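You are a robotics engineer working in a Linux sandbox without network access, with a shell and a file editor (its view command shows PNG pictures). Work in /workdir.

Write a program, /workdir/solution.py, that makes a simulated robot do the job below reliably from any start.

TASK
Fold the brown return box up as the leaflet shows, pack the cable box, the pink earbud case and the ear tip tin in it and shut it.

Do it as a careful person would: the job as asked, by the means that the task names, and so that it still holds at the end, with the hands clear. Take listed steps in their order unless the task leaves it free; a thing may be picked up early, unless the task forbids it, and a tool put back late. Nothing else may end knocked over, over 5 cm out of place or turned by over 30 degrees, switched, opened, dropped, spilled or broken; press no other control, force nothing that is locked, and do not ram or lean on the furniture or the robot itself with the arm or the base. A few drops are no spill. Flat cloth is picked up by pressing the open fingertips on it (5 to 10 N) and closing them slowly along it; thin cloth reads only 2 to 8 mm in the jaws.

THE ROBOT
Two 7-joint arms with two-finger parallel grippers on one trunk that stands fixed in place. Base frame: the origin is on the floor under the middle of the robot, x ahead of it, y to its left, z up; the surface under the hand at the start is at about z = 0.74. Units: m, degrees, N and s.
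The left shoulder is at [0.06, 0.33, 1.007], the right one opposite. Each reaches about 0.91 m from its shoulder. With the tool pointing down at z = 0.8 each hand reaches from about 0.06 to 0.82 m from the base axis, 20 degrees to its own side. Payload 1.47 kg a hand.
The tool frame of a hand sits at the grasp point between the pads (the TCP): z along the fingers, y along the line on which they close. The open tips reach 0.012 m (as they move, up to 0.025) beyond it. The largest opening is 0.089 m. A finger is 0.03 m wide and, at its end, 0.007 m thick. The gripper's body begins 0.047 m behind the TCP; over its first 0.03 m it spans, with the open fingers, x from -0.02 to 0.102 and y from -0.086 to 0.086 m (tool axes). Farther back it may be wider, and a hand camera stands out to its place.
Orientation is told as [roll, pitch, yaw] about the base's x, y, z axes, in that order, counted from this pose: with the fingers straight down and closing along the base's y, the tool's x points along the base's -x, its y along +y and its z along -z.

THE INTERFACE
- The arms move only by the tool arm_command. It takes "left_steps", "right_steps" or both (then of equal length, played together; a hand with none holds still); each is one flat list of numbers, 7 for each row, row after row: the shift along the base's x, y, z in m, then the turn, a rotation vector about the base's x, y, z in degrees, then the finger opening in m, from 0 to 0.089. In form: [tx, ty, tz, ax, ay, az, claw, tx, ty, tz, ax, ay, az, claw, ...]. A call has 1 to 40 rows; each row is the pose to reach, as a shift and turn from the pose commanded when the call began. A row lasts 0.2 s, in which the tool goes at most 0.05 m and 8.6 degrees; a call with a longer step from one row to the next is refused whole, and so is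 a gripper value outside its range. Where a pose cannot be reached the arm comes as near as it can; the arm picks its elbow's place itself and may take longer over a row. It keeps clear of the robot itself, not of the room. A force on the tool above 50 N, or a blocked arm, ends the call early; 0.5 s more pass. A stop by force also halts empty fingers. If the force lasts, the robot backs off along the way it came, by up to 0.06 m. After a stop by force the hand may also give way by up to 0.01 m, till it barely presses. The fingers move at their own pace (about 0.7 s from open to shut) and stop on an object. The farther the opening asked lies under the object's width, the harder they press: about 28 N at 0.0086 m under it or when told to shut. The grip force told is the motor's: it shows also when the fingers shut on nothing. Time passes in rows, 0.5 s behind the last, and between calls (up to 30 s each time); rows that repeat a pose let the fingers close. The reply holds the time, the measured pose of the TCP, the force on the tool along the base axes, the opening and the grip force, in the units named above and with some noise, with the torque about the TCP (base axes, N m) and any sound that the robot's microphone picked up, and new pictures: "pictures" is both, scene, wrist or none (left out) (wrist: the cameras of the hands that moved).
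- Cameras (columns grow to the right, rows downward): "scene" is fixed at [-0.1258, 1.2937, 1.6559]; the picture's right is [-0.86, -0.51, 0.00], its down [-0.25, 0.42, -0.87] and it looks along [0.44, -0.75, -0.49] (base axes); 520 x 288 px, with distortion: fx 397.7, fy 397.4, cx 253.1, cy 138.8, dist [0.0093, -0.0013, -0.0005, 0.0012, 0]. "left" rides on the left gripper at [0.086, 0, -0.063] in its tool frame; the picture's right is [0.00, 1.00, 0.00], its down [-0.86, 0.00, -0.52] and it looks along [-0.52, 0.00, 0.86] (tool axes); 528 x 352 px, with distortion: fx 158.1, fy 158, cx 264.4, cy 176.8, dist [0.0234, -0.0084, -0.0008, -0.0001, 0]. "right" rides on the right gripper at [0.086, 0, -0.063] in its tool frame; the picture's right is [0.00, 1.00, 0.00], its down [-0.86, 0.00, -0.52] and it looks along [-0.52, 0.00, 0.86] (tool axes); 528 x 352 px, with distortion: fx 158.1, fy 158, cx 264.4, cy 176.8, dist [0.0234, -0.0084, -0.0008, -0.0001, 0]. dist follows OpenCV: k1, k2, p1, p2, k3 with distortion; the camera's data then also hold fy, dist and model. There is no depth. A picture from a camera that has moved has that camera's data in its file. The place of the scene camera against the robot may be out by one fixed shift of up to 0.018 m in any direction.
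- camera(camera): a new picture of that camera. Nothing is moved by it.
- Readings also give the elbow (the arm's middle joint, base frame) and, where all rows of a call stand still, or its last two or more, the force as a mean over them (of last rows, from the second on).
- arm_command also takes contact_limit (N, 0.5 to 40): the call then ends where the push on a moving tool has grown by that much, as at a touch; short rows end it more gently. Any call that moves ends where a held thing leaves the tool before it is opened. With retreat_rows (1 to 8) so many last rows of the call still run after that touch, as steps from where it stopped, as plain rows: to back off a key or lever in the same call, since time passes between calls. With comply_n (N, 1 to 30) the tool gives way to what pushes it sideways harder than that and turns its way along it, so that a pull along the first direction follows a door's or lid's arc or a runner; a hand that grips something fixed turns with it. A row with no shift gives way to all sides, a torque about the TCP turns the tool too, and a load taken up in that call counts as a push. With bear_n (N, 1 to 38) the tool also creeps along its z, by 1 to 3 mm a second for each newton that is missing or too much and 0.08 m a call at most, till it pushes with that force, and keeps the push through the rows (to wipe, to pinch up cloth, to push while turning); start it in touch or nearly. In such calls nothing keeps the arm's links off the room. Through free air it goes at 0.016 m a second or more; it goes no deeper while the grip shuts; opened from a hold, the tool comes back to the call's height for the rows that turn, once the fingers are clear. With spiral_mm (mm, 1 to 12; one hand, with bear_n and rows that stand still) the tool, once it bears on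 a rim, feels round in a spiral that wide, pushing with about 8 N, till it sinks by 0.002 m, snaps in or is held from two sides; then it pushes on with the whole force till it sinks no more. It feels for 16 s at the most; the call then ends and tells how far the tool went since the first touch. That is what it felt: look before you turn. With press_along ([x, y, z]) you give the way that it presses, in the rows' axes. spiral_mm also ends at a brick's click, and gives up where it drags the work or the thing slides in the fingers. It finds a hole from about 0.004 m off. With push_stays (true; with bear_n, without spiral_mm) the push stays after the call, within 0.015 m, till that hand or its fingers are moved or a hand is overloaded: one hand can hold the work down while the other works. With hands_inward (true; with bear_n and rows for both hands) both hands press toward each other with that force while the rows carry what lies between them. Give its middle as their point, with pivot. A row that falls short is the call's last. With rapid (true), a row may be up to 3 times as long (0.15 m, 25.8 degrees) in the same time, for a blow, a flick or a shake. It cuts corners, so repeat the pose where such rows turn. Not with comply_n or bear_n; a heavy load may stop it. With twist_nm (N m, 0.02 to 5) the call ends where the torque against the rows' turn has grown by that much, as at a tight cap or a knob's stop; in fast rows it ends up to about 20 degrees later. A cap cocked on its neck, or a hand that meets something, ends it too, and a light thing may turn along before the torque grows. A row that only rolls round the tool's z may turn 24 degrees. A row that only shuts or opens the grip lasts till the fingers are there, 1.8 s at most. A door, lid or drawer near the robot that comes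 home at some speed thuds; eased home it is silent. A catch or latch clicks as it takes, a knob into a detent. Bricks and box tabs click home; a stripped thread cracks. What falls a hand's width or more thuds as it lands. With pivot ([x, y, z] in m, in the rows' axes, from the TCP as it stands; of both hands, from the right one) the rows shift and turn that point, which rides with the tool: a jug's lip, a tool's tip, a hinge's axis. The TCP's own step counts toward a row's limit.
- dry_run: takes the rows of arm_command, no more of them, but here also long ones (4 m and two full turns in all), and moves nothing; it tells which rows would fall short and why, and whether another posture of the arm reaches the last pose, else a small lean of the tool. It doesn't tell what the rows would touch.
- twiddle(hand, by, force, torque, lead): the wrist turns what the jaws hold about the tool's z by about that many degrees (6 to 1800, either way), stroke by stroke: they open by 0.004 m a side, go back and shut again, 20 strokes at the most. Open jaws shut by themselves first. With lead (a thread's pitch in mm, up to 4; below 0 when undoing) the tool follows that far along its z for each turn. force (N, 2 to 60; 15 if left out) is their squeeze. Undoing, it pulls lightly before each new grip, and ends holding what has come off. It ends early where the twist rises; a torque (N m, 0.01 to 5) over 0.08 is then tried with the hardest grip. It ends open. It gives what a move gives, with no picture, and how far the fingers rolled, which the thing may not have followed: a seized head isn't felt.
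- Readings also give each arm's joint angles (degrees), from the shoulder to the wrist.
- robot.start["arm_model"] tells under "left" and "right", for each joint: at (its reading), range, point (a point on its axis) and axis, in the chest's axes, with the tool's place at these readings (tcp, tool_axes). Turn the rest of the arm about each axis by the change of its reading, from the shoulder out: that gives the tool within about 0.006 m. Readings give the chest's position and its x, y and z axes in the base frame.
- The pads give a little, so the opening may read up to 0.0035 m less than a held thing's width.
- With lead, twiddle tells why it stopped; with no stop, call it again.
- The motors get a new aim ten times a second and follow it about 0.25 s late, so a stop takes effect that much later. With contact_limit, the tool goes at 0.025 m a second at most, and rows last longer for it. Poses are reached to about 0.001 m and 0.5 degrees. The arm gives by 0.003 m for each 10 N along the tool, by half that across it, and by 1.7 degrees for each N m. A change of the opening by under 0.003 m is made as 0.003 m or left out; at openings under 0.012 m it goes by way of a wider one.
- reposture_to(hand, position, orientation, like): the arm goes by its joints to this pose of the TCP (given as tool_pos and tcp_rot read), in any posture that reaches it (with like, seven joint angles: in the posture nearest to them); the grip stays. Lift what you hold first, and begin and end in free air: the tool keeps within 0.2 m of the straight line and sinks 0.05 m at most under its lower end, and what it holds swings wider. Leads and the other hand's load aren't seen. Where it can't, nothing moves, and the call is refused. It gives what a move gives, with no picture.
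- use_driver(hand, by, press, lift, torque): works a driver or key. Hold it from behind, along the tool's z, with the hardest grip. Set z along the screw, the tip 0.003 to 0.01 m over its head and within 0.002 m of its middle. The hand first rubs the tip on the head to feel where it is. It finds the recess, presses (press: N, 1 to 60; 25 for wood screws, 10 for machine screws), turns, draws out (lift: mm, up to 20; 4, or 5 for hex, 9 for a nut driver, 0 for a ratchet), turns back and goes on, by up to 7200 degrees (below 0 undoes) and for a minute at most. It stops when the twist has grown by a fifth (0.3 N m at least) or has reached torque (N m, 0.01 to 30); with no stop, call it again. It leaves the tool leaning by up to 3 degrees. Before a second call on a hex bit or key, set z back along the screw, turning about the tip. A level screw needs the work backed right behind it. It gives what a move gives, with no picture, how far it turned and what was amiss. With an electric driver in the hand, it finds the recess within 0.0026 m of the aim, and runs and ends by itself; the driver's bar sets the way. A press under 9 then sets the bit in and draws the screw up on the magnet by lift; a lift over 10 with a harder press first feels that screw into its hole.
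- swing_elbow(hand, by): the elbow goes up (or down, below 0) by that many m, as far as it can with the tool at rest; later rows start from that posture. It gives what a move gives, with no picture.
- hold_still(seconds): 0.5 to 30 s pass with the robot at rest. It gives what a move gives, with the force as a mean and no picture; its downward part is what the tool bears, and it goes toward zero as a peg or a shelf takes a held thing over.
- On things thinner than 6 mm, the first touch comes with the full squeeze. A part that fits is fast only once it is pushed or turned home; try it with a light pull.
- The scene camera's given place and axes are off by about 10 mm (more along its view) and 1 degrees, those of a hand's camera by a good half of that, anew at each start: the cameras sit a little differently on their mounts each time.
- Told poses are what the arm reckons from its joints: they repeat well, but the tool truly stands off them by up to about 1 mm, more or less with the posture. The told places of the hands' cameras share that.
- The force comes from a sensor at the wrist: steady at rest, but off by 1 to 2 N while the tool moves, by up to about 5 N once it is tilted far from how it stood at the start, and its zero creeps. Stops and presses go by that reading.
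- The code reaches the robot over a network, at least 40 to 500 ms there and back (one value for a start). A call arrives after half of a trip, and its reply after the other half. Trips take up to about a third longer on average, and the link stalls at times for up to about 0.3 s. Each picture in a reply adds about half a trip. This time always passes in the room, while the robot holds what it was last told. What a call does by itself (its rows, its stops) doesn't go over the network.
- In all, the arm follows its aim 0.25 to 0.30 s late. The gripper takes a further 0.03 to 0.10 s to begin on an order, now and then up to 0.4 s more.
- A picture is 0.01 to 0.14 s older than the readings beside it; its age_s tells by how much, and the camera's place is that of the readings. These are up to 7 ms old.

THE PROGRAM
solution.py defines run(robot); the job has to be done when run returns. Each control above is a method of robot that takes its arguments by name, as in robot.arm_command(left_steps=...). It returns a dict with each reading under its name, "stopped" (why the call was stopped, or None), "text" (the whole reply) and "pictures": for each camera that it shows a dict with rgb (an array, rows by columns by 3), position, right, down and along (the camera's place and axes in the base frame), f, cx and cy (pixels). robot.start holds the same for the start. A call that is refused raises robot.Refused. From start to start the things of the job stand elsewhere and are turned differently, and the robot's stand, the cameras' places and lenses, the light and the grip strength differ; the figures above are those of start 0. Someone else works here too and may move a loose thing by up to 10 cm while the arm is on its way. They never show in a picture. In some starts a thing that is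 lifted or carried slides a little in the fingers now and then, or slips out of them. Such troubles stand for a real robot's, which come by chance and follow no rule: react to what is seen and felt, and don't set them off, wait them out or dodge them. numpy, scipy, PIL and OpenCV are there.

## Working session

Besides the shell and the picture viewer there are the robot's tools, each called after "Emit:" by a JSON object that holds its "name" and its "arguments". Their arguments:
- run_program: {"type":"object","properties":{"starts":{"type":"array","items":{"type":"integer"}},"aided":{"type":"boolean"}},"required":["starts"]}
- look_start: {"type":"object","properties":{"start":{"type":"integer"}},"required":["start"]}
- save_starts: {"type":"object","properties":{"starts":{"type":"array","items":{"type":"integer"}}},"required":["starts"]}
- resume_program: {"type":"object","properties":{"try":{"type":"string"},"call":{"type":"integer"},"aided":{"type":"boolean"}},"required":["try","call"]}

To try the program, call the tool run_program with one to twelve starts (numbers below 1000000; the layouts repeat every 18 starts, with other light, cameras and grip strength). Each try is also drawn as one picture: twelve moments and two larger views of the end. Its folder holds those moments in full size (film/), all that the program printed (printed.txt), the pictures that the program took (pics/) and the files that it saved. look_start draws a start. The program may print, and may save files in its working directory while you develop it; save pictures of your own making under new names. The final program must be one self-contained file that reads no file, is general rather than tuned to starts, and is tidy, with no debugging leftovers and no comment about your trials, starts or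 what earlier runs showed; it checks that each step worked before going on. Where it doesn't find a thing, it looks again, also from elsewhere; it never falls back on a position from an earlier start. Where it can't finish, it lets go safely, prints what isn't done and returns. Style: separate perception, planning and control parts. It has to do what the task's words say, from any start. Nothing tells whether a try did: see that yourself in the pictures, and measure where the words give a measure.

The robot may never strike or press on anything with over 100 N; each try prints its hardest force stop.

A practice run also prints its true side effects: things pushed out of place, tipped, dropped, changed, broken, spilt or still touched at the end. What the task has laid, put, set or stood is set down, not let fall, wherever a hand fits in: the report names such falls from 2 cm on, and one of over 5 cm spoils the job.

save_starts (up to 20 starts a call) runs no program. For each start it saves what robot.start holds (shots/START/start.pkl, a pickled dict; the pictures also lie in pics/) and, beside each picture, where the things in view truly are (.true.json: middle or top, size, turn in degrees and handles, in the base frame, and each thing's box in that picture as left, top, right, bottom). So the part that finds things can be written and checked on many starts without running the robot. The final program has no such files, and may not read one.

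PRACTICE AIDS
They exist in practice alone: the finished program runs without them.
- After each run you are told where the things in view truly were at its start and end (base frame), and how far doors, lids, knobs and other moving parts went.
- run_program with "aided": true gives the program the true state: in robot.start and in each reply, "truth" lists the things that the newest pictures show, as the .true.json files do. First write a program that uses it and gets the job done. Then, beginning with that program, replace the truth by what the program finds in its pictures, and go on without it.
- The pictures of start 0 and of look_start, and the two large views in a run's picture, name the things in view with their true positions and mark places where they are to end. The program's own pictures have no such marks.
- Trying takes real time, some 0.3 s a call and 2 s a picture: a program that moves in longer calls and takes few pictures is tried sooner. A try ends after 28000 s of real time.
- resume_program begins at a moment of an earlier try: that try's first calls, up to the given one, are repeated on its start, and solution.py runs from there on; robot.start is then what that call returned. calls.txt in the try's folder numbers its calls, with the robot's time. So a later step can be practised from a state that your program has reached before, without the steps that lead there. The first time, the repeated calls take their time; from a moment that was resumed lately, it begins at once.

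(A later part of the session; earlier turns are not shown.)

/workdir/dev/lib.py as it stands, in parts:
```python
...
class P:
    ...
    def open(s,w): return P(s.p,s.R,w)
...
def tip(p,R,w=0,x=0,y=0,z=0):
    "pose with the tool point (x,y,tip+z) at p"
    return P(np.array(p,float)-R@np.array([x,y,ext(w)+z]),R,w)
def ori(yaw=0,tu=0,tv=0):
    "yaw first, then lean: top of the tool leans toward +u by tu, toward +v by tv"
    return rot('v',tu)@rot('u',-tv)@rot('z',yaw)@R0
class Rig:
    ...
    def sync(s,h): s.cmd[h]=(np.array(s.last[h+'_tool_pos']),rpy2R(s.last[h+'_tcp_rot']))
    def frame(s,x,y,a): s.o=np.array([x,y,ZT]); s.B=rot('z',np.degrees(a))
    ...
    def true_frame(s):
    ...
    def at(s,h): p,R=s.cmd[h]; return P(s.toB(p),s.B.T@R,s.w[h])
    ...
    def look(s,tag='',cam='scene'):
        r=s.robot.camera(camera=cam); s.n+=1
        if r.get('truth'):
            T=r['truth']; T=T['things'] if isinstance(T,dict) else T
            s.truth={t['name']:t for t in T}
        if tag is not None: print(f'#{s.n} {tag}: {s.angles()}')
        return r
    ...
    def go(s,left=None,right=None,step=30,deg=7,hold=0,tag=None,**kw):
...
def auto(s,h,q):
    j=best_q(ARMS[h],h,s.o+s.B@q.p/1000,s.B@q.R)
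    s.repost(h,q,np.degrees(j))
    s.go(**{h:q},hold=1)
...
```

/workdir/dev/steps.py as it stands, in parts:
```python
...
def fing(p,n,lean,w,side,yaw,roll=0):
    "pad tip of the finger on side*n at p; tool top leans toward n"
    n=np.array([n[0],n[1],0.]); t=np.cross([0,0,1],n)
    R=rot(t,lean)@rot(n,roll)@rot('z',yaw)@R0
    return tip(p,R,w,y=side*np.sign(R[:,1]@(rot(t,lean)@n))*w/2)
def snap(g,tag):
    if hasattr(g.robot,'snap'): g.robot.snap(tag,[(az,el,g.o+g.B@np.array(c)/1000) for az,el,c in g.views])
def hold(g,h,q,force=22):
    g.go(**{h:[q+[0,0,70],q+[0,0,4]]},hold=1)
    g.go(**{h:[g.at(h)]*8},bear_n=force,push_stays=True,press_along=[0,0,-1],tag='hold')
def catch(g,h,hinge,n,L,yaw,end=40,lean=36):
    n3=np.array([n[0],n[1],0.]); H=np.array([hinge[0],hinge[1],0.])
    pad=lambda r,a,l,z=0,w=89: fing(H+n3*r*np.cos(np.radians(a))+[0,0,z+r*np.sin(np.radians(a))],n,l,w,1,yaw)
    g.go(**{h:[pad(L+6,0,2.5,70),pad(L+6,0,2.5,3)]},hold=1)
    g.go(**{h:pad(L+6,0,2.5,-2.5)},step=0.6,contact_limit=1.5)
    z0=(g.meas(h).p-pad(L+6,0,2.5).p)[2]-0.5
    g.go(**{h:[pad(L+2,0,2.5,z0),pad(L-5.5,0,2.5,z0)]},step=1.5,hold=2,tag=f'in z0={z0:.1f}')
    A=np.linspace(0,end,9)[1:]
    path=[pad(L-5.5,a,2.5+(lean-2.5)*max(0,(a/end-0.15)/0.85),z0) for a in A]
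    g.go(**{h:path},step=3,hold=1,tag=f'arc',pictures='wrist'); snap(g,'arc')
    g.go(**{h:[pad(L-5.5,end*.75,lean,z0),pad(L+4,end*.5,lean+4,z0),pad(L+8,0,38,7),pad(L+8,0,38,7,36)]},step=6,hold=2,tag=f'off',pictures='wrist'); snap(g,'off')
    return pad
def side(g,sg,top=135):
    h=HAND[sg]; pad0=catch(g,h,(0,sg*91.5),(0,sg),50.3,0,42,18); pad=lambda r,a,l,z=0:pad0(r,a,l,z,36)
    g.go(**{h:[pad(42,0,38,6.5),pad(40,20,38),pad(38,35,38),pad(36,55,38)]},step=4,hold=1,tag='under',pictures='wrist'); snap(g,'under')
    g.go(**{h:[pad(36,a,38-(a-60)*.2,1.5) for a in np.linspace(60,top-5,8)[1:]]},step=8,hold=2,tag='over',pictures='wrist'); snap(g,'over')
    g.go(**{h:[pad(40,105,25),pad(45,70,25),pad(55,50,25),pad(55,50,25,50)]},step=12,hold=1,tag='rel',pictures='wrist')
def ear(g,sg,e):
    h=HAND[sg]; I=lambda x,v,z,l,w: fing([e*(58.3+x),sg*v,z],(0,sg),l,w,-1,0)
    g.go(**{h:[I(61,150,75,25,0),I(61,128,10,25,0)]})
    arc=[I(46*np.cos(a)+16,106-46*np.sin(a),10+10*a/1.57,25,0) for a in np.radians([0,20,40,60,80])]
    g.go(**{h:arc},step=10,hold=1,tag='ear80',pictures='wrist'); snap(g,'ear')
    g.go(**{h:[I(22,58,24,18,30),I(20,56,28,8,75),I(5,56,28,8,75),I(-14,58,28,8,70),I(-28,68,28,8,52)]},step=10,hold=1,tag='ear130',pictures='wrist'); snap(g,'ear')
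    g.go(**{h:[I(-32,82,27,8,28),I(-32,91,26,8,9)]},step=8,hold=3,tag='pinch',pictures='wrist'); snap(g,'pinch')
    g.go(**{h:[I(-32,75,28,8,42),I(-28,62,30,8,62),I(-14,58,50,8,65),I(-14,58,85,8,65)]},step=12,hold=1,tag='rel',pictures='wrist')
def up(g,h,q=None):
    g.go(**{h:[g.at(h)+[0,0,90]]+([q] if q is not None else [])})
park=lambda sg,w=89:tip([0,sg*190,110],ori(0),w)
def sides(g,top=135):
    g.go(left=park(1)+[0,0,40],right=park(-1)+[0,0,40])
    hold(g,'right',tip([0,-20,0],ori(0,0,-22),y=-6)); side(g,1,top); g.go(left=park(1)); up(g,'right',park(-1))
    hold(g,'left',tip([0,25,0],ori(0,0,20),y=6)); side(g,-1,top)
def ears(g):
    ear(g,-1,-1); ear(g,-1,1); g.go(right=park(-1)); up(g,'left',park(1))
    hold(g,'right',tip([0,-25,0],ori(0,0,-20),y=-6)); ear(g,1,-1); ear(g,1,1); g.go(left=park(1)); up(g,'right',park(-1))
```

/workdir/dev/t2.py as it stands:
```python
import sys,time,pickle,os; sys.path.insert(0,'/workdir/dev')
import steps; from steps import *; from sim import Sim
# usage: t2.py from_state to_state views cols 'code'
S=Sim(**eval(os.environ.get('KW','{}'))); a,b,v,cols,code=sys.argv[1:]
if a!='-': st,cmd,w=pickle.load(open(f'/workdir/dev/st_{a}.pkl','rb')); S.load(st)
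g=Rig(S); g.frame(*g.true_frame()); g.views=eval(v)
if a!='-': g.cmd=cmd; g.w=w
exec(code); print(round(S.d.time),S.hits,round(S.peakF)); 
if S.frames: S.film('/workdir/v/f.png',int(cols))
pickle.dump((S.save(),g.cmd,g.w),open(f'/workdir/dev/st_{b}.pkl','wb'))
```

View /workdir/v/f.png

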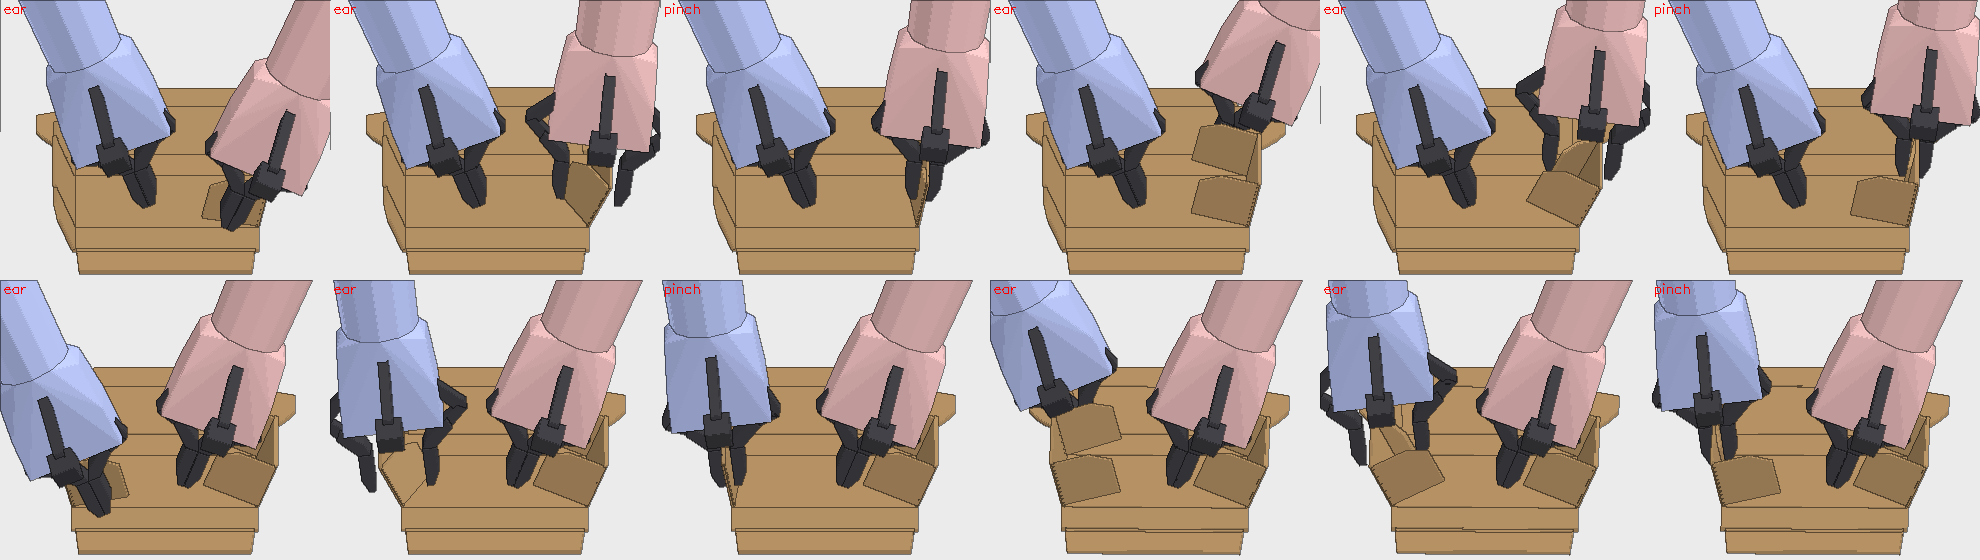

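```bash
cd /workdir; python3 - <<'E'
s=open('dev/steps.py').read()
s=s.replace("    g.go(**{h:[g.at(h)+[0,0,90]]+([q] if q is not None else [])})","    g.go(**{h:g.at(h)+[0,0,90]},hold=1); g.sync(h)\n    if q is not None: g.go(**{h:q})")
s+='''
def front_up(g):
    g.go(left=tip([40,120,130],ori(90,20,0),0),right=tip([-120,-120,130],ori(-90),89))
    hold(g,'left',tip([22,0,0],ori(90,20,0),y=6),28)
    pad0=catch(g,'right',(-61.5,0),(-1,0),103.3,-90,38,14,w=0)
    pad=lambda r,a,l,z=0:pad0(r,a,l,z,0)
    g.go(right=[pad(96,0,40,10)]+[pad(92-a*.05,a,40-a*.2) for a in (12,25,40,55,70,84)],step=8,hold=1,tag='up',pictures='wrist'); snap(g,'up')
def I(psi,r,lean,w=None,v=0):
    a=np.radians(psi); u,z=-55.5+r*np.sin(a),52+r*np.cos(a)
    if w is None: w=(u+63.5)/np.cos(np.radians(lean))
    return fing([u,v,z],(-1,0),lean,w,-1,-90)
def front_over(g):
    g.go(right=[I(0,40,22,10),I(25,40,20,40)],step=6,hold=1,tag='25',pictures='wrist'); snap(g,'25')
    g.go(right=[I(50,40,20,55),I(75,39,20,55)],step=6,hold=1,tag='75',pictures='wrist'); snap(g,'75')
    for psi,r,l in ((100,37,18),(125,36,12),(150,36,6),(170,36,2)):
        g.go(right=I(psi,r,l),step=4,hold=1,tag=f'{psi}',pictures='wrist'); snap(g,f'{psi}')
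    g.go(right=tip([-58,0,16],ori(-90),4),hold=3,tag='pinch',pictures='wrist'); snap(g,'pinch')
    g.go(right=tip([-58,0,16],ori(-90),25),hold=3,tag='open',pictures='wrist'); snap(g,'open')
'''
s=s.replace("end=40,lean=36):","end=40,lean=36,w=36):").replace("pad(L+8,0,38,7,36)]","pad(L+8,0,38,7,w)]").replace("pad(L+8,0,38,7),","pad(L+12,0,38,7),").replace("pad(L+8,0,38,7,w)","pad(L+12,0,38,7,w)")
open('dev/steps.py','w').write(s)
E
python3 dev/t2.py sides ears '[(180,25,(0,0,70))]' 6 'ears(g)' | tail -1; python3 dev/t2.py ears fup '[(-90,8,(-60,0,80))]' 6 'front_up(g)'; cp v/f.png v/f0.png; python3 dev/t2.py fup front '[(-90,8,(-60,0,80)),(140,40,(-50,0,40))]' 6 'front_over(g)'
```

```text
117 set() 24
#3 hold: L err[-0.1, 0.1, 2.9] F[4.5, 0.1, 27.8] w0.0 
#6 in z0=-0.1: R err[-5.3, 0.0, 0.7] F[-9.3, 0.0, 2.5] w89.1 
#7 arc: R err[-0.0, -0.0, -0.0] F[0.0, 0.0, 0.0] w88.9 LS=67 RS=67 LF=90 RF=91 LB=90 RB=91 FW=9 | box [0, 0, 1] yaw -0 tilt 0
#8 off: R err[0.0, -0.0, 0.0] F[0.0, 0.0, 0.0] w0.0 LS=67 RS=67 LF=90 RF=91 LB=90 RB=91 FW=9 | box [0, 0, 1] yaw -0 tilt 0
#9 up: R err[-0.9, -0.0, 0.7] F[-1.9, -0.1, 3.1] w0.0 LS=67 RS=67 LF=90 RF=91 LB=90 RB=91 FW=73 WT=21 IW=9 | box [4, 0, 1] yaw -0 tilt 0
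148 set() 36
#1 25: R err[0.1, 0.0, 1.3] F[-1.2, -0.1, 4.4] w40.2 LS=68 RS=68 LF=99 RF=99 LB=90 RB=91 FW=92 WT=24 IW=11 | box [0, 0, 1] yaw -0 tilt 0
#2 75: R err[1.2, -0.1, 2.6] F[-0.2, -0.1, 7.1] w55.7 LS=76 RS=76 LF=119 RF=119 LB=90 RB=91 FW=93 WT=59 IW=14 | box [1, 0, 1] yaw -0 tilt 0
#3 100: R err[2.7, -0.1, 6.6] F[-1.1, -0.1, 19.7] w48.9 LS=85 RS=85 LF=125 RF=125 LB=90 RB=91 FW=92 WT=72 IW=17 | box [1, 0, 1] yaw -0 tilt 0
#4 125: R err[4.2, -0.1, 14.7] F[-1.3, -0.1, 44.7] w44.8 LS=89 RS=89 LF=124 RF=124 LB=90 RB=91 FW=91 WT=58 IW=43 | box [1, 0, 1] yaw -0 tilt 0
#5 !! force passed its limit
#5 150: R err[1.4, -0.0, 19.9] F[-9.6, 0.4, 0.8] w29.1 LS=87 RS=86 LF=95 RF=95 LB=90 RB=91 FW=91 WT=66 IW=56 | box [1, 0, 1] yaw -0 tilt 0
#6 170: R err[2.7, -0.0, 8.8] F[-18.1, 0.7, 14.7] w17.1 LS=89 RS=89 LF=92 RF=92 LB=90 RB=91 FW=90 WT=81 IW=84 | box [2, 0, 1] yaw -0 tilt 0
#7 !! ['click']
#7 pinch: R err[1.0, -0.0, 7.9] F[-19.2, 0.8, 22.6] w9.6 LS=89 RS=89 LF=90 RF=90 LB=90 RB=91 FW=89 WT=89 IW=90 | box [2, 0, 1] yaw -0 tilt 0
#8 open: R err[-2.9, -0.0, 5.9] F[-30.8, -0.0, 17.4] w21.7 LS=89 RS=89 LF=90 RF=90 LB=90 RB=91 FW=89 WT=89 IW=89 | box [3, 0, 1] yaw -0 tilt 0
160 {'r:g5~finger', 'r:g6~finger', 'l:g5~finger'} 52
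```

View /workdir/v/f.png

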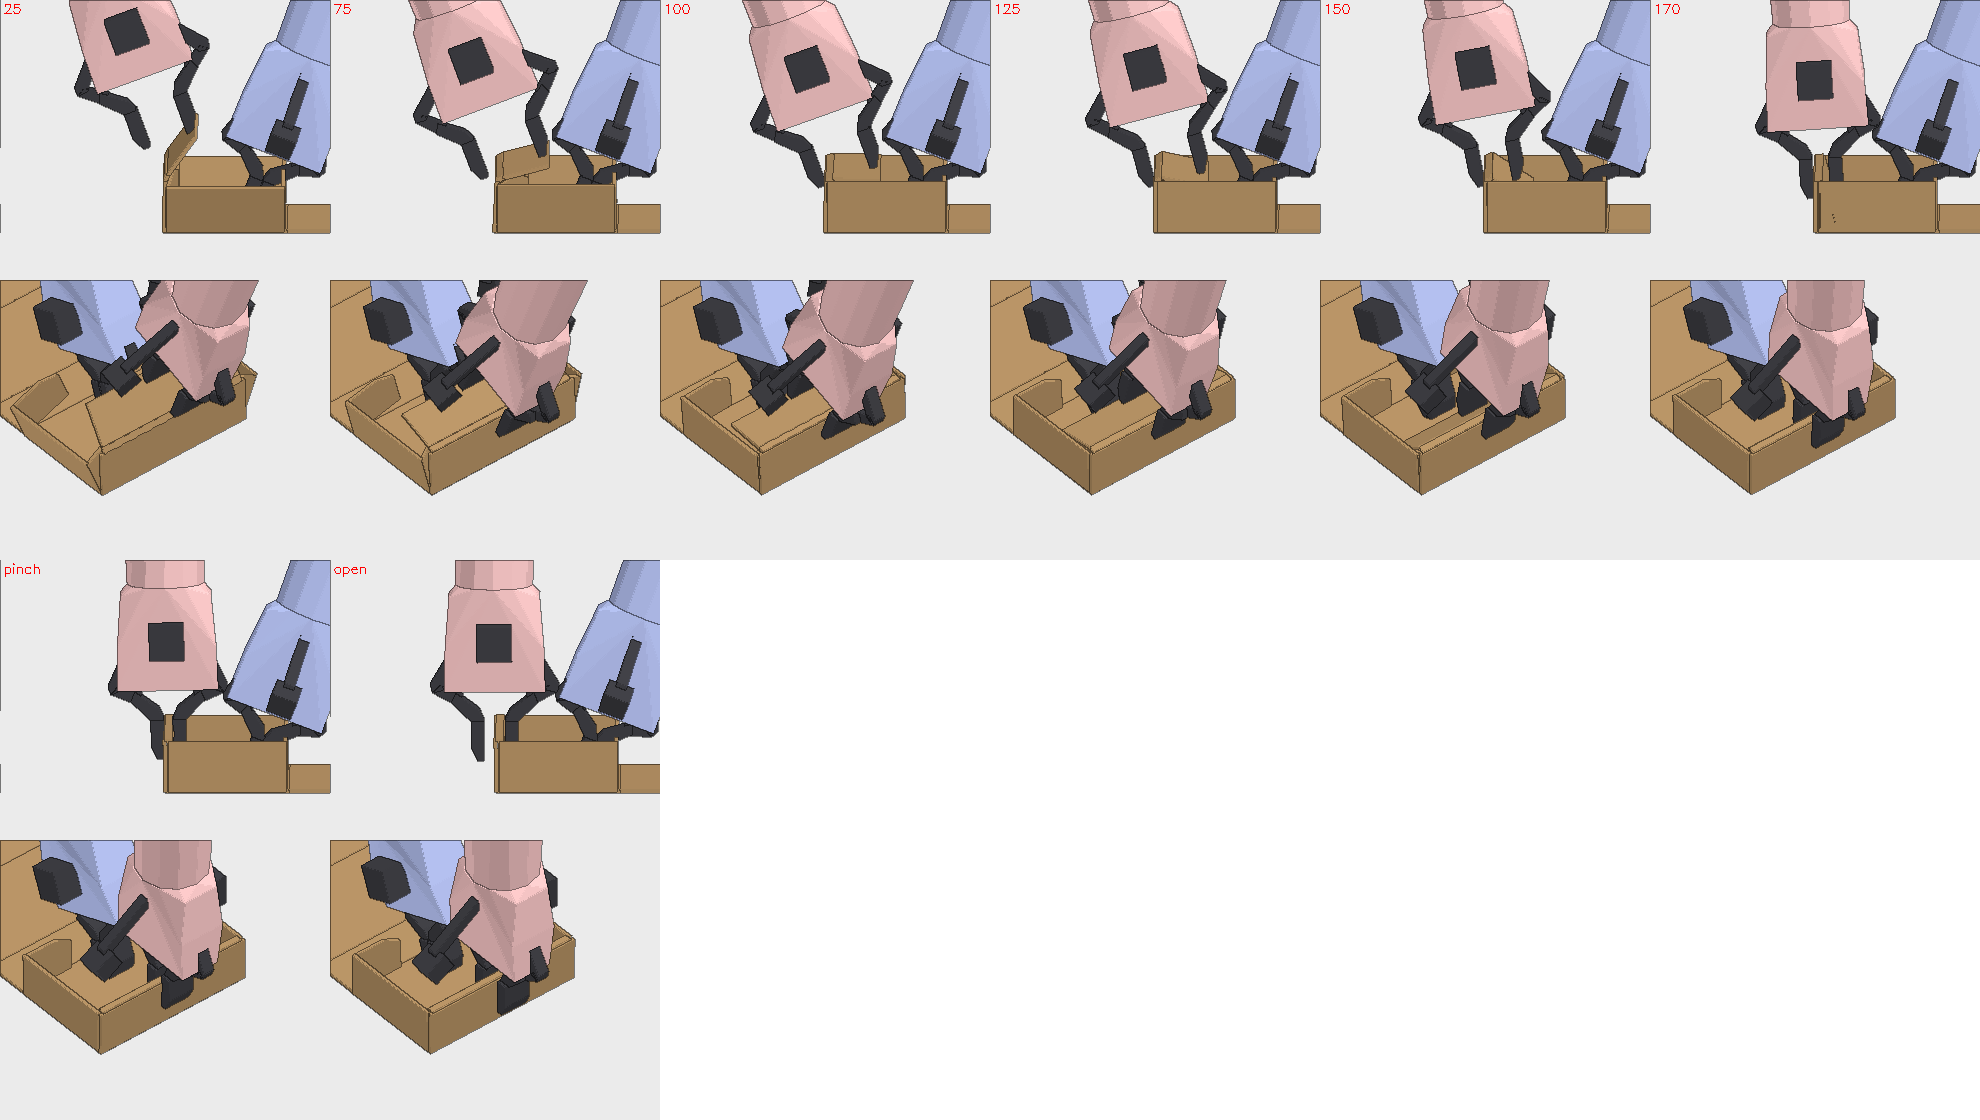

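```bash
cd /workdir; python3 - <<'E'
s=open('dev/steps.py').read()
a=s.index("    g.go(**{h:[pad(36,a,38-(a-60)"); b=s.index("def ear(")
s=s[:a]+'''    over=lambda a,r=36:pad0(r,a,np.interp(a,[60,170],[38,16]),np.interp(a,[60,130,170],[1.5,1.5,4]),np.interp(a,[110,140],[36,0]))
    g.go(**{h:[over(a) for a in np.linspace(60,130,7)[1:]]},step=8,hold=1,tag='130',pictures='wrist')
    for a in (140,150,160,top): g.go(**{h:over(a,38)},step=3,hold=2,tag=f'{a}',pictures='wrist')
    snap(g,'over')
    g.go(**{h:[over(a,38) for a in (150,130)]+[pad(40,105,25),pad(45,70,25),pad(55,50,25),pad(55,50,25,50)]},step=12,hold=1,tag='rel',pictures='wrist')
'''+s[b:]
s=s.replace("[I(61,150,75,25,0),I(61,128,10,25,0)]","[I(45,160,75,25,0),I(45,153,10,25,0)]").replace("106-46*np.sin(a),10+10*a/1.57,25,0) for a in np.radians([0,20,40,60,80])","102-46*np.sin(a),10+6*max(a,0)/1.57,25,0) for a in np.radians([-45,-20,0,20,40,60,80])")
s=s.replace("(1,top)","(1,top)").replace("def sides(g,top=135)","def sides(g,top=168)")
s=s.replace("I(22,58,24,18,30),I(20,56,28,8,75),I(5,56,28,8,75),I(-14,58,28,8,70),I(-28,68,28,8,52)","I(22,55,20,18,30),I(20,52,24,8,70),I(5,52,24,8,70),I(-14,54,24,8,65),I(-28,64,24,8,48)").replace("I(-32,82,27,8,28),I(-32,91,26,8,9)","I(-32,77,24,6,28),I(-32,86,24,4,PINCH)").replace("I(-32,75,28,8,42),I(-28,62,30,8,62),I(-14,58,50,8,65),I(-14,58,85,8,65)","I(-32,72,26,6,36),I(-28,58,28,8,56),I(-14,54,45,8,60),I(-14,54,80,8,60)")
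s=s.replace("OTHER=","PINCH=11\nOTHER=")
s=s.replace("    for psi,r,l in ((100,37,18)","    g.go(left=g.at('left')+[25,0,90],hold=1); g.sync('left')\n    for psi,r,l in ((100,37,18)")
open('dev/steps.py','w').write(s)
E
python3 dev/t2.py - sides '[(180,12,(0,0,70))]' 6 'sides(g)' | tail -9;  python3 dev/t2.py sides ears '[(180,25,(0,0,70))]' 6 'ears(g)' | tail -5;  python3 dev/t2.py ears front '[(-90,8,(-60,0,80))]' 6 'front_up(g);front_over(g)'
```

```text
#25 off: R err[0.0, 0.0, -0.0] F[0.0, 0.0, 0.0] w36.0 LS=84 RS=19 LF=-44 LB=-44 | box [0, 0, 1] yaw -0 tilt 0
#26 under: R err[0.0, -1.5, -0.6] F[0.2, -2.7, -0.4] w36.4 LS=84 RS=52 LF=-44 LB=-44 | box [0, 0, 1] yaw -0 tilt 0
#27 130: R err[0.0, 0.3, 2.4] F[0.3, -0.8, 6.9] w12.5 LS=84 RS=130 LF=-44 LB=-44 | box [0, 0, 1] yaw -0 tilt 0
#28 140: R err[0.0, 2.5, 5.8] F[0.3, 1.7, 16.3] w10.7 LS=84 RS=136 LF=-44 RF=-2 LB=-44 RB=-3 | box [0, 0, 1] yaw -0 tilt 0
#29 150: R err[0.0, 3.3, 7.0] F[0.3, 1.6, 19.5] w8.2 LS=84 RS=144 LF=-44 RF=-9 LB=-44 RB=-9 | box [0, 0, 1] yaw -0 tilt 0
#30 160: R err[0.0, 4.4, 8.5] F[0.5, 2.5, 24.1] w5.0 LS=84 RS=151 LF=-44 RF=-18 LB=-44 RB=-19 | box [0, 0, 1] yaw -0 tilt 0
#31 168: R err[0.0, 4.5, 4.5] F[0.1, 5.2, 12.0] w0.0 LS=84 RS=162 LF=-44 RF=-85 LB=-44 RB=-85 | box [0, 0, 1] yaw -0 tilt 0
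#32 rel: R err[0.0, 0.0, -0.1] F[0.0, 0.0, 0.0] w36.0 LS=84 RS=84 LF=-44 RF=-44 LB=-44 RB=-44 | box [0, 0, 1] yaw -0 tilt 0
75 {'l:g5~left side'} 43
#22 ear80: L err[0.5, 0.5, 0.1] F[0.8, 0.6, -0.5] w0.0 LS=85 RS=85 LF=89 RF=89 LB=80 RB=89 | box [0, 1, 1] yaw -0 tilt 0
#23 ear130: L err[1.3, -0.2, 0.3] F[1.8, -0.3, -0.1] w48.0 LS=80 RS=85 LF=89 RF=89 LB=144 RB=89 | box [0, 1, 1] yaw -0 tilt 0
#24 pinch: L err[0.6, -0.7, -0.0] F[1.0, -1.0, -0.9] w11.4 LS=85 RS=85 LF=89 RF=89 LB=170 RB=89 | box [0, 1, 1] yaw -0 tilt 0
#25 rel: L err[-0.0, 0.0, 0.2] F[0.0, 0.0, 0.0] w60.0 LS=85 RS=85 LF=89 RF=89 LB=89 RB=89 | box [0, 1, 1] yaw -0 tilt 0
135 set() 24
#3 hold: L err[-0.1, 0.1, 2.9] F[4.5, 0.1, 27.8] w0.0 
#6 in z0=-0.1: R err[-5.3, 0.0, 0.7] F[-9.3, 0.0, 2.5] w89.1 
#7 arc: R err[-0.0, -0.0, -0.0] F[0.0, 0.0, 0.0] w88.9 LS=85 RS=85 LF=89 RF=89 LB=89 RB=89 FW=9 | box [0, 0, 1] yaw -0 tilt 0
#8 off: R err[0.0, -0.0, 0.0] F[0.0, 0.0, 0.0] w0.0 LS=85 RS=85 LF=89 RF=89 LB=89 RB=89 FW=9 | box [0, 0, 1] yaw -0 tilt 0
#9 up: R err[-0.9, -0.0, 0.6] F[-2.0, -0.0, 3.1] w0.0 LS=85 RS=85 LF=89 RF=89 LB=89 RB=89 FW=72 WT=21 IW=9 | box [4, 0, 1] yaw -0 tilt 0
#10 25: R err[0.1, 0.0, 1.3] F[-1.3, -0.1, 6.5] w40.2 LS=85 RS=85 LF=92 RF=92 LB=89 RB=89 FW=90 WT=23 IW=10 | box [4, 0, 1] yaw -0 tilt 0
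#11 75: R err[0.4, -0.1, 1.3] F[-0.5, -0.2, 3.5] w55.3 LS=86 RS=86 LF=91 RF=92 LB=89 RB=89 FW=86 WT=70 IW=12 | box [4, 0, 1] yaw -0 tilt 0
#13 100: R err[0.9, -0.0, 1.6] F[0.2, -0.1, 4.3] w47.1 LS=90 RS=90 LF=90 RF=90 LB=89 RB=89 FW=84 WT=92 IW=14 | box [5, 0, 1] yaw -0 tilt 0
#14 125: R err[2.6, -0.0, 2.0] F[2.9, -0.1, 5.2] w39.1 LS=90 RS=90 LF=90 RF=90 LB=89 RB=89 FW=86 WT=88 IW=40 | box [5, 0, 1] yaw -0 tilt 0
#15 150: R err[1.7, -0.0, 1.7] F[1.8, -0.0, 5.1] w26.6 LS=90 RS=90 LF=90 RF=90 LB=89 RB=89 FW=88 WT=89 IW=64 | box [3, 0, 1] yaw -0 tilt 0
#16 170: R err[2.0, -0.0, 1.6] F[2.7, -0.0, 5.1] w15.0 LS=89 RS=89 LF=90 RF=90 LB=89 RB=89 FW=89 WT=90 IW=81 | box [2, 0, 1] yaw -0 tilt 0
#17 !! ['click']
#17 pinch: R err[0.9, 0.0, 1.3] F[1.6, 0.0, 3.9] w9.6 LS=90 RS=90 LF=90 RF=90 LB=89 RB=89 FW=89 WT=90 IW=90 | box [2, 0, 1] yaw -0 tilt 0
#18 open: R err[0.0, -0.0, -0.0] F[0.0, 0.0, 0.0] w25.0 LS=89 RS=89 LF=90 RF=90 LB=89 RB=89 FW=89 WT=85 IW=85 | box [0, 0, 1] yaw -0 tilt 0
179 set() 34
```

```bash
cd /workdir; python3 - <<'E'
s=open('dev/steps.py').read()
s=s.replace("np.interp(a,[110,140],[36,0]))","np.interp(a,[120,150],[36,22]))")
open('dev/steps.py','w').write(s)
E
python3 dev/t2.py - sides '[(180,12,(0,0,70))]' 6 'sides(g)' | tail -8
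cat > solution.py <<'E'
import sys; sys.path.insert(0,'/workdir/dev')
from steps import *
def run(robot):
    g=Rig(robot); g.frame(*g.true_frame()); print(g.o,g.B[0])
    g.auto('left',park(1)+[0,0,100]); g.auto('right',park(-1)+[0,0,100])
    sides(g); ears(g); g.look('ears','left')
E
```

```text
#26 under: R err[0.0, -1.8, -0.8] F[0.0, -3.2, -0.7] w36.5 LS=79 RS=53 LF=-7 LB=-9 | box [0, -1, 1] yaw -0 tilt 0
#27 130: R err[0.0, -1.9, 0.6] F[0.1, -3.5, 3.0] w31.7 LS=79 RS=130 LF=-7 LB=-9 | box [0, 0, 1] yaw -0 tilt 0
#28 140: R err[0.0, -3.7, 0.5] F[0.1, -6.3, 4.1] w27.5 LS=79 RS=137 LF=-7 RF=-3 LB=-9 RB=-3 | box [0, 0, 1] yaw -0 tilt 0
#29 150: R err[0.0, -4.6, 2.7] F[0.1, -8.4, 11.3] w22.8 LS=79 RS=142 LF=-7 RF=-7 LB=-9 RB=-8 | box [0, 0, 1] yaw -0 tilt 0
#30 160: R err[0.0, -5.3, 5.3] F[0.4, -10.0, 19.9] w22.8 LS=79 RS=147 LF=-7 RF=-13 LB=-9 RB=-13 | box [0, 0, 1] yaw -0 tilt 0
#31 168: R err[0.0, -5.0, 6.4] F[-0.5, -9.5, 23.2] w22.7 LS=79 RS=154 LF=-7 RF=-24 LB=-9 RB=-28 | box [0, 0, 1] yaw -0 tilt 0
#32 rel: R err[0.0, 0.0, -0.1] F[0.0, 0.0, 0.0] w36.0 LS=79 RS=80 LF=-7 RF=-11 LB=-9 RB=-13 | box [0, 0, 1] yaw -0 tilt 0
75 set() 26
```

Emit:
{"name": "run_program", "arguments": {"starts": [12], "aided": true}}

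```text
start 12: the program crashed; ended at 30 s after 13 calls; force stops 0; side effects: return box is still touched; return box left side is still touched; picture: runs/014_start12/film.png
truly, at the start (base frame, m): brown return box middle [0.469, -0.068, 0.741], turned -62.0 degrees; cable box middle [0.553, -0.308, 0.749], turned -105.0 degrees; brown return box inside top [0.471, -0.067, 0.743], turned -62.0 degrees; pink earbud case middle [0.41, 0.196, 0.751], turned 74.0 degrees; ear tip tin middle [0.385, -0.311, 0.748], turned -47.0 degrees; brown return box left side middle [0.415, 0.035, 0.741], turned to 0.0 degrees (shut 90.0, open 0.0); brown return box left front ear middle [0.337, -0.006, 0.741], turned to -0.0 degrees (shut 90.0, open 0.0); brown return box left back ear middle [0.491, 0.076, 0.741], turned to 0.0 degrees (shut 90.0, open 0.0); brown return box right front ear middle [0.446, -0.212, 0.741], turned to -0.0 degrees (shut 90.0, open 0.0); brown return box inner wall middle [0.343, -0.135, 0.741], turned to -0.0 degrees (shut 90.0, open 0.0); brown return box wall top middle [0.367, -0.122, 0.741], turned to -0.0 degrees (shut 90.0, open 0.0); brown return box front wall middle [0.392, -0.108, 0.741], turned to -0.0 degrees (shut 90.0, open 0.0); brown return box right side middle [0.524, -0.171, 0.741], turned to 0.0 degrees (shut 90.0, open 0.0); brown return box back wall middle [0.546, -0.027, 0.741], turned to -0.0 degrees (shut 90.0, open 0.0); brown return box left lid wing middle [0.571, 0.105, 0.741], turned to 0.0 degrees (shut 90.0, open 0.0); brown return box lid middle [0.618, 0.011, 0.741], turned to -0.0 degrees (shut 90.0, open 0.0)
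truly, at the end (base frame, m): brown return box middle [0.47, -0.068, 0.741], turned -62.0 degrees; cable box middle [0.553, -0.308, 0.749], turned -105.0 degrees; brown return box inside top [0.471, -0.067, 0.743], turned -62.0 degrees; pink earbud case middle [0.41, 0.196, 0.751], turned 74.0 degrees; ear tip tin middle [0.385, -0.311, 0.748], turned -47.0 degrees; brown return box left side middle [0.417, 0.031, 0.756], turned to 35.4 degrees (shut 90.0, open 0.0); brown return box back wall middle [0.547, -0.027, 0.741], turned to 0.1 degrees (shut 90.0, open 0.0); brown return box front wall middle [0.393, -0.109, 0.741], turned to 0.0 degrees (shut 90.0, open 0.0); brown return box right side middle [0.525, -0.171, 0.741], turned to 0.0 degrees (shut 90.0, open 0.0); brown return box left back ear middle [0.494, 0.071, 0.756], turned to 0.0 degrees (shut 90.0, open 0.0); brown return box left front ear middle [0.34, -0.01, 0.756], turned to -0.0 degrees (shut 90.0, open 0.0); brown return box wall top middle [0.368, -0.122, 0.742], turned to -0.0 degrees (shut 90.0, open 0.0); brown return box right back ear middle [0.601, -0.131, 0.741], turned to 0.1 degrees (shut 90.0, open 0.0); brown return box right front ear middle [0.447, -0.212, 0.742], turned to 0.0 degrees (shut 90.0, open 0.0); brown return box inner wall middle [0.344, -0.135, 0.742], turned to -0.0 degrees (shut 90.0, open 0.0); brown return box lid middle [0.619, 0.011, 0.742], turned to -0.0 degrees (shut 90.0, open 0.0)
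truly, parts that move: brown return box left side turns from 90 (shut) to 0 (open) degrees: 0 at the start, 0 to 35.4 on the way, 35.4 at the end; brown return box left front ear turns from 90 (shut) to 0 (open) degrees: -0 at the start, -0 to -0 on the way, -0 at the end; brown return box left back ear turns from 90 (shut) to 0 (open) degrees: 0 at the start, 0 to 0 on the way, 0 at the end; brown return box right front ear turns from 90 (shut) to 0 (open) degrees: -0 at the start, -0 to -0 on the way, 0 at the end; brown return box inner wall turns from 90 (shut) to 0 (open) degrees: -0 at the start, -0 to -0 on the way, -0 at the end; brown return box wall top turns from 90 (shut) to 0 (open) degrees: -0 at the start, -0 to -0 on the way, -0 at the end; brown return box front wall turns from 90 (shut) to 0 (open) degrees: -0 at the start, -0 to -0 on the way, 0 at the end; brown return box right side turns from 90 (shut) to 0 (open) degrees: 0 at the start, 0 to 0 on the way, 0 at the end
[ 0.4692 -0.068   0.74  ] [ 0.88311476 -0.46915702  0.        ]
#2 repost left [31.3, -14.0, 4.1, 132.4, 1.2, 61.6, -117.2]
#5 repost right [78.6, 25.6, -78.3, 107.5, 26.8, 69.2, 143.4]
#9 hold: R err[0.5, -0.5, -3.2] F[-7.5, 0.9, 20.2] w0.0 
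#12 in z0=0.0: L err[0.2, 4.7, -0.4] F[-0.0, 10.6, 4.9] w89.1 
#13 arc: L err[0.4, 5.4, -1.1] F[0.7, 11.5, 4.4] w89.1 LS=35 | box [1, 0, 1] yaw 0 tilt 0
Traceback (most recent call last):
  File "solution.py", line 6, in run
    sides(g); ears(g); g.look('ears','left')
    ~~~~~^^^
  File "/workdir/dev/steps.py", line 48, in sides
    hold(g,'right',tip([0,-20,0],ori(0,0,-22),y=-6)); side(g,1,top); g.go(left=park(1)); up(g,'right',park(-1))
                                                      ~~~~^^^^^^^^^
  File "/workdir/dev/steps.py", line 27, in side
    h=HAND[sg]; pad0=catch(g,h,(0,sg*91.5),(0,sg),50.3,0,42,18); pad=lambda r,a,l,z=0:pad0(r,a,l,z,36)
                     ~~~~~^^^^^^^^^^^^^^^^^^^^^^^^^^^^^^^^^^^^^
  File "/workdir/dev/steps.py", line 23, in catch
    g.go(**{h:path},step=3,hold=1,tag=f'arc',pictures='wrist'); snap(g,'arc')
                                                                ~~~~^^^^^^^^^
  File "/workdir/dev/steps.py", line 10, in snap
    if hasattr(g.robot,'snap'): g.robot.snap(tag,[(az,el,g.o+g.B@np.array(c)/1000) for az,el,c in g.views])
                                                                                                  ^^^^^^^
AttributeError: 'Rig' object has no attribute 'views'
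```

```bash
cd /workdir; sed -i "s/if hasattr(g.robot,'snap')/if hasattr(g,'views')/" dev/steps.py; grep -n "160\|150\|LS=1" runs/012_start6/printed.txt | head
```

```text
5:#6 160: L err[-1.9, -1.7, 9.3] F[-10.2, 3.7, 26.5] w9.3 LS=148 LF=-31 LB=-30 | box [1, 7, 1] yaw -1 tilt 0
7:#7 flat: L err[-1.1, -8.1, 20.5] F[-2.3, -0.4, 8.9] w0.0 LS=159 LF=-73 LB=-72 | box [1, 6, 1] yaw -1 tilt 0
8:#9 held: LS=159 LF=-73 LB=-73 | box [1, 6, 1] yaw -1 tilt 0
13:#12 160: L err[1.9, 7.2, 1.0] F[-4.3, 12.2, 16.0] w0.0 LS=161 LF=-78 LB=-78 | box [4, 11, 1] yaw -2 tilt 0
15:#13 flat: L err[2.1, 7.2, 17.3] F[-2.5, 3.4, 6.1] w0.0 LS=159 LF=-74 LB=-74 | box [4, 11, 1] yaw -2 tilt 0
16:#15 held: LS=159 LF=-73 LB=-73 | box [4, 10, 1] yaw -2 tilt 0
21:#18 160: L err[0.9, 2.6, 2.1] F[-4.3, 9.3, 14.2] w0.0 LS=161 LF=-78 LB=-78 | box [5, 11, 1] yaw -1 tilt 0
23:#19 flat: L err[1.0, 1.3, 18.1] F[-1.8, 3.6, 6.2] w0.0 LS=159 LF=-75 LB=-75 | box [5, 9, 1] yaw -1 tilt 0
24:#21 held: LS=159 LF=-75 LB=-75 | box [5, 9, 1] yaw -1 tilt 0
```

Emit:
{"name": "run_program", "arguments": {"starts": [12], "aided": true}}

```text
start 12: the program ran to its end; ended at 163 s after 67 calls; force stops 0; side effects: none; picture: runs/015_start12/film.png
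truly, at the start (base frame, m): brown return box middle [0.469, -0.068, 0.741], turned -62.0 degrees; cable box middle [0.553, -0.308, 0.749], turned -105.0 degrees; brown return box inside top [0.471, -0.067, 0.743], turned -62.0 degrees; pink earbud case middle [0.41, 0.196, 0.751], turned 74.0 degrees; ear tip tin middle [0.385, -0.311, 0.748], turned -47.0 degrees; brown return box left side middle [0.415, 0.035, 0.741], turned to 0.0 degrees (shut 90.0, open 0.0); brown return box left front ear middle [0.337, -0.006, 0.741], turned to -0.0 degrees (shut 90.0, open 0.0); brown return box left back ear middle [0.491, 0.076, 0.741], turned to 0.0 degrees (shut 90.0, open 0.0); brown return box right front ear middle [0.446, -0.212, 0.741], turned to -0.0 degrees (shut 90.0, open 0.0); brown return box inner wall middle [0.343, -0.135, 0.741], turned to -0.0 degrees (shut 90.0, open 0.0); brown return box wall top middle [0.367, -0.122, 0.741], turned to -0.0 degrees (shut 90.0, open 0.0); brown return box front wall middle [0.392, -0.108, 0.741], turned to -0.0 degrees (shut 90.0, open 0.0); brown return box right side middle [0.524, -0.171, 0.741], turned to 0.0 degrees (shut 90.0, open 0.0); brown return box back wall middle [0.546, -0.027, 0.741], turned to -0.0 degrees (shut 90.0, open 0.0); brown return box left lid wing middle [0.571, 0.105, 0.741], turned to 0.0 degrees (shut 90.0, open 0.0); brown return box lid middle [0.618, 0.011, 0.741], turned to -0.0 degrees (shut 90.0, open 0.0)
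truly, at the end (base frame, m): brown return box middle [0.473, -0.068, 0.741], turned -62.0 degrees; cable box middle [0.553, -0.308, 0.749], turned -105.0 degrees; brown return box inside top [0.474, -0.068, 0.743], turned -62.0 degrees; pink earbud case middle [0.41, 0.196, 0.751], turned 74.0 degrees; ear tip tin middle [0.385, -0.311, 0.748], turned -47.0 degrees; brown return box right side middle [0.52, -0.157, 0.765], turned to 69.8 degrees (shut 90.0, open 0.0); brown return box left side middle [0.426, 0.02, 0.765], turned to 69.9 degrees (shut 90.0, open 0.0); brown return box right front ear middle [0.456, -0.16, 0.775], turned to 90.8 degrees (shut 90.0, open 0.0); brown return box right back ear middle [0.558, -0.107, 0.775], turned to 91.2 degrees (shut 90.0, open 0.0); brown return box left front ear middle [0.388, -0.031, 0.775], turned to 90.6 degrees (shut 90.0, open 0.0); brown return box left back ear middle [0.489, 0.024, 0.775], turned to 91.8 degrees (shut 90.0, open 0.0); brown return box right lid wing middle [0.673, -0.081, 0.742], turned to 0.0 degrees (shut 90.0, open 0.0); brown return box left lid wing middle [0.575, 0.105, 0.742], turned to -0.0 degrees (shut 90.0, open 0.0); brown return box front wall middle [0.396, -0.109, 0.742], turned to 0.0 degrees (shut 90.0, open 0.0); brown return box back wall middle [0.55, -0.028, 0.742], turned to 0.0 degrees (shut 90.0, open 0.0); brown return box wall top middle [0.371, -0.122, 0.742], turned to -0.0 degrees (shut 90.0, open 0.0)
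truly, parts that move: brown return box left side turns from 90 (shut) to 0 (open) degrees: 0 at the start, 0 to 158.7 on the way, 69.9 at the end; brown return box left front ear turns from 90 (shut) to 0 (open) degrees: -0 at the start, -70.3 to 172 on the way, 90.6 at the end; brown return box left back ear turns from 90 (shut) to 0 (open) degrees: 0 at the start, -70.3 to 172 on the way, 91.8 at the end; brown return box right front ear turns from 90 (shut) to 0 (open) degrees: -0 at the start, -48.5 to 170.2 on the way, 90.8 at the end; brown return box inner wall turns from 90 (shut) to 0 (open) degrees: -0 at the start, -0 to -0 on the way, -0 at the end; brown return box wall top turns from 90 (shut) to 0 (open) degrees: -0 at the start, -0 to -0 on the way, -0 at the end; brown return box front wall turns from 90 (shut) to 0 (open) degrees: -0 at the start, -0 to -0 on the way, 0 at the end; brown return box right side turns from 90 (shut) to 0 (open) degrees: 0 at the start, 0 to 152.6 on the way, 69.8 at the end
4.9, -7.3, 11.6] w22.8 LS=87 RS=147 LF=-33 RF=-28 LB=-33 RB=-28 | box [1, -2, 1] yaw 0 tilt 0
#37 168: R err[0.9, -6.7, 6.4] F[-3.9, -8.1, 12.0] w23.1 LS=87 RS=153 LF=-33 RF=-48 LB=-33 RB=-48 | box [1, -2, 1] yaw 0 tilt 0
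#38 rel: R err[0.2, 0.2, -0.2] F[0.2, -1.0, -1.3] w36.4 LS=87 RS=86 LF=-33 RF=-27 LB=-33 RB=-27 | box [1, -2, 1] yaw 0 tilt 0
#40 ear80: R err[0.4, 0.2, -0.3] F[-0.9, -0.4, -1.0] w0.0 LS=87 RS=83 LF=-33 RF=78 LB=-33 RB=-27 | box [2, -2, 1] yaw 0 tilt 0
#41 ear130: R err[0.3, -0.5, -0.6] F[-0.6, 0.2, -0.3] w47.9 LS=87 RS=80 LF=-33 RF=144 LB=-33 RB=-27 | box [2, -2, 1] yaw 0 tilt 0
#42 pinch: R err[0.4, -0.1, 0.2] F[0.2, 0.4, 0.0] w11.2 LS=87 RS=85 LF=-33 RF=170 LB=-33 RB=-27 | box [2, -2, 1] yaw 0 tilt 0
#43 rel: R err[0.6, 0.0, -0.0] F[0.0, -0.1, -0.4] w58.5 LS=87 RS=80 LF=-33 RF=91 LB=-33 RB=-27 | box [2, -2, 1] yaw 0 tilt 0
#45 ear80: R err[-0.1, 0.1, -0.6] F[0.7, -1.0, -1.6] w0.0 LS=87 RS=82 LF=-33 RF=91 LB=-33 RB=82 | box [2, -2, 1] yaw 0 tilt 0
#46 ear130: R err[0.6, 0.0, -0.8] F[-0.1, 0.4, -0.4] w47.6 LS=87 RS=78 LF=-33 RF=91 LB=-33 RB=144 | box [2, -2, 1] yaw 0 tilt 0
#47 pinch: R err[0.4, -0.4, -0.4] F[-0.2, -0.4, -0.4] w10.9 LS=87 RS=85 LF=-33 RF=91 LB=-33 RB=171 | box [2, -2, 1] yaw 0 tilt 0
#48 rel: R err[0.5, -0.3, -0.1] F[-0.1, -0.4, -0.1] w61.2 LS=87 RS=70 LF=-33 RF=91 LB=-33 RB=91 | box [2, -2, 1] yaw 0 tilt 0
#53 hold: R err[0.9, -0.6, -2.9] F[-9.7, 0.4, 20.5] w0.0 
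#55 ear80: L err[-0.1, 0.6, 0.9] F[-0.7, -0.1, -0.5] w0.0 LS=83 RS=70 LF=75 RF=91 LB=-33 RB=91 | box [2, -2, 1] yaw 0 tilt 0
#56 ear130: L err[-0.2, -0.2, 1.2] F[-0.1, -0.6, 0.0] w47.9 LS=81 RS=70 LF=146 RF=91 LB=-33 RB=91 | box [2, -2, 1] yaw 0 tilt 0
#57 pinch: L err[-0.3, -0.1, 0.7] F[0.5, -1.6, 0.4] w11.2 LS=81 RS=70 LF=172 RF=91 LB=-33 RB=91 | box [2, -2, 1] yaw 0 tilt 0
#58 rel: L err[0.4, 0.2, 0.9] F[-0.1, -0.3, -0.3] w58.5 LS=81 RS=70 LF=91 RF=91 LB=-33 RB=91 | box [2, -2, 1] yaw 0 tilt 0
#60 ear80: L err[-0.3, -0.1, 0.4] F[0.7, -0.5, 0.0] w0.0 LS=82 RS=70 LF=91 RF=91 LB=83 RB=91 | box [3, -2, 1] yaw 0 tilt 0
#61 ear130: L err[-0.1, -0.2, 0.7] F[0.0, -0.8, 0.0] w47.6 LS=79 RS=70 LF=91 RF=91 LB=149 RB=91 | box [3, -2, 1] yaw 0 tilt 0
#62 pinch: L err[-0.3, -0.7, -0.5] F[-0.3, -2.0, -0.3] w11.9 LS=81 RS=70 LF=91 RF=91 LB=172 RB=91 | box [3, -2, 1] yaw 0 tilt 0
#63 rel: L err[-0.0, 0.8, 0.8] F[0.0, -0.1, -0.3] w61.2 LS=70 RS=70 LF=91 RF=91 LB=92 RB=91 | box [3, -2, 1] yaw 0 tilt 0
#67 ears: LS=70 RS=70 LF=91 RF=91 LB=92 RB=91 | box [3, -2, 1] yaw 0 tilt 0
```

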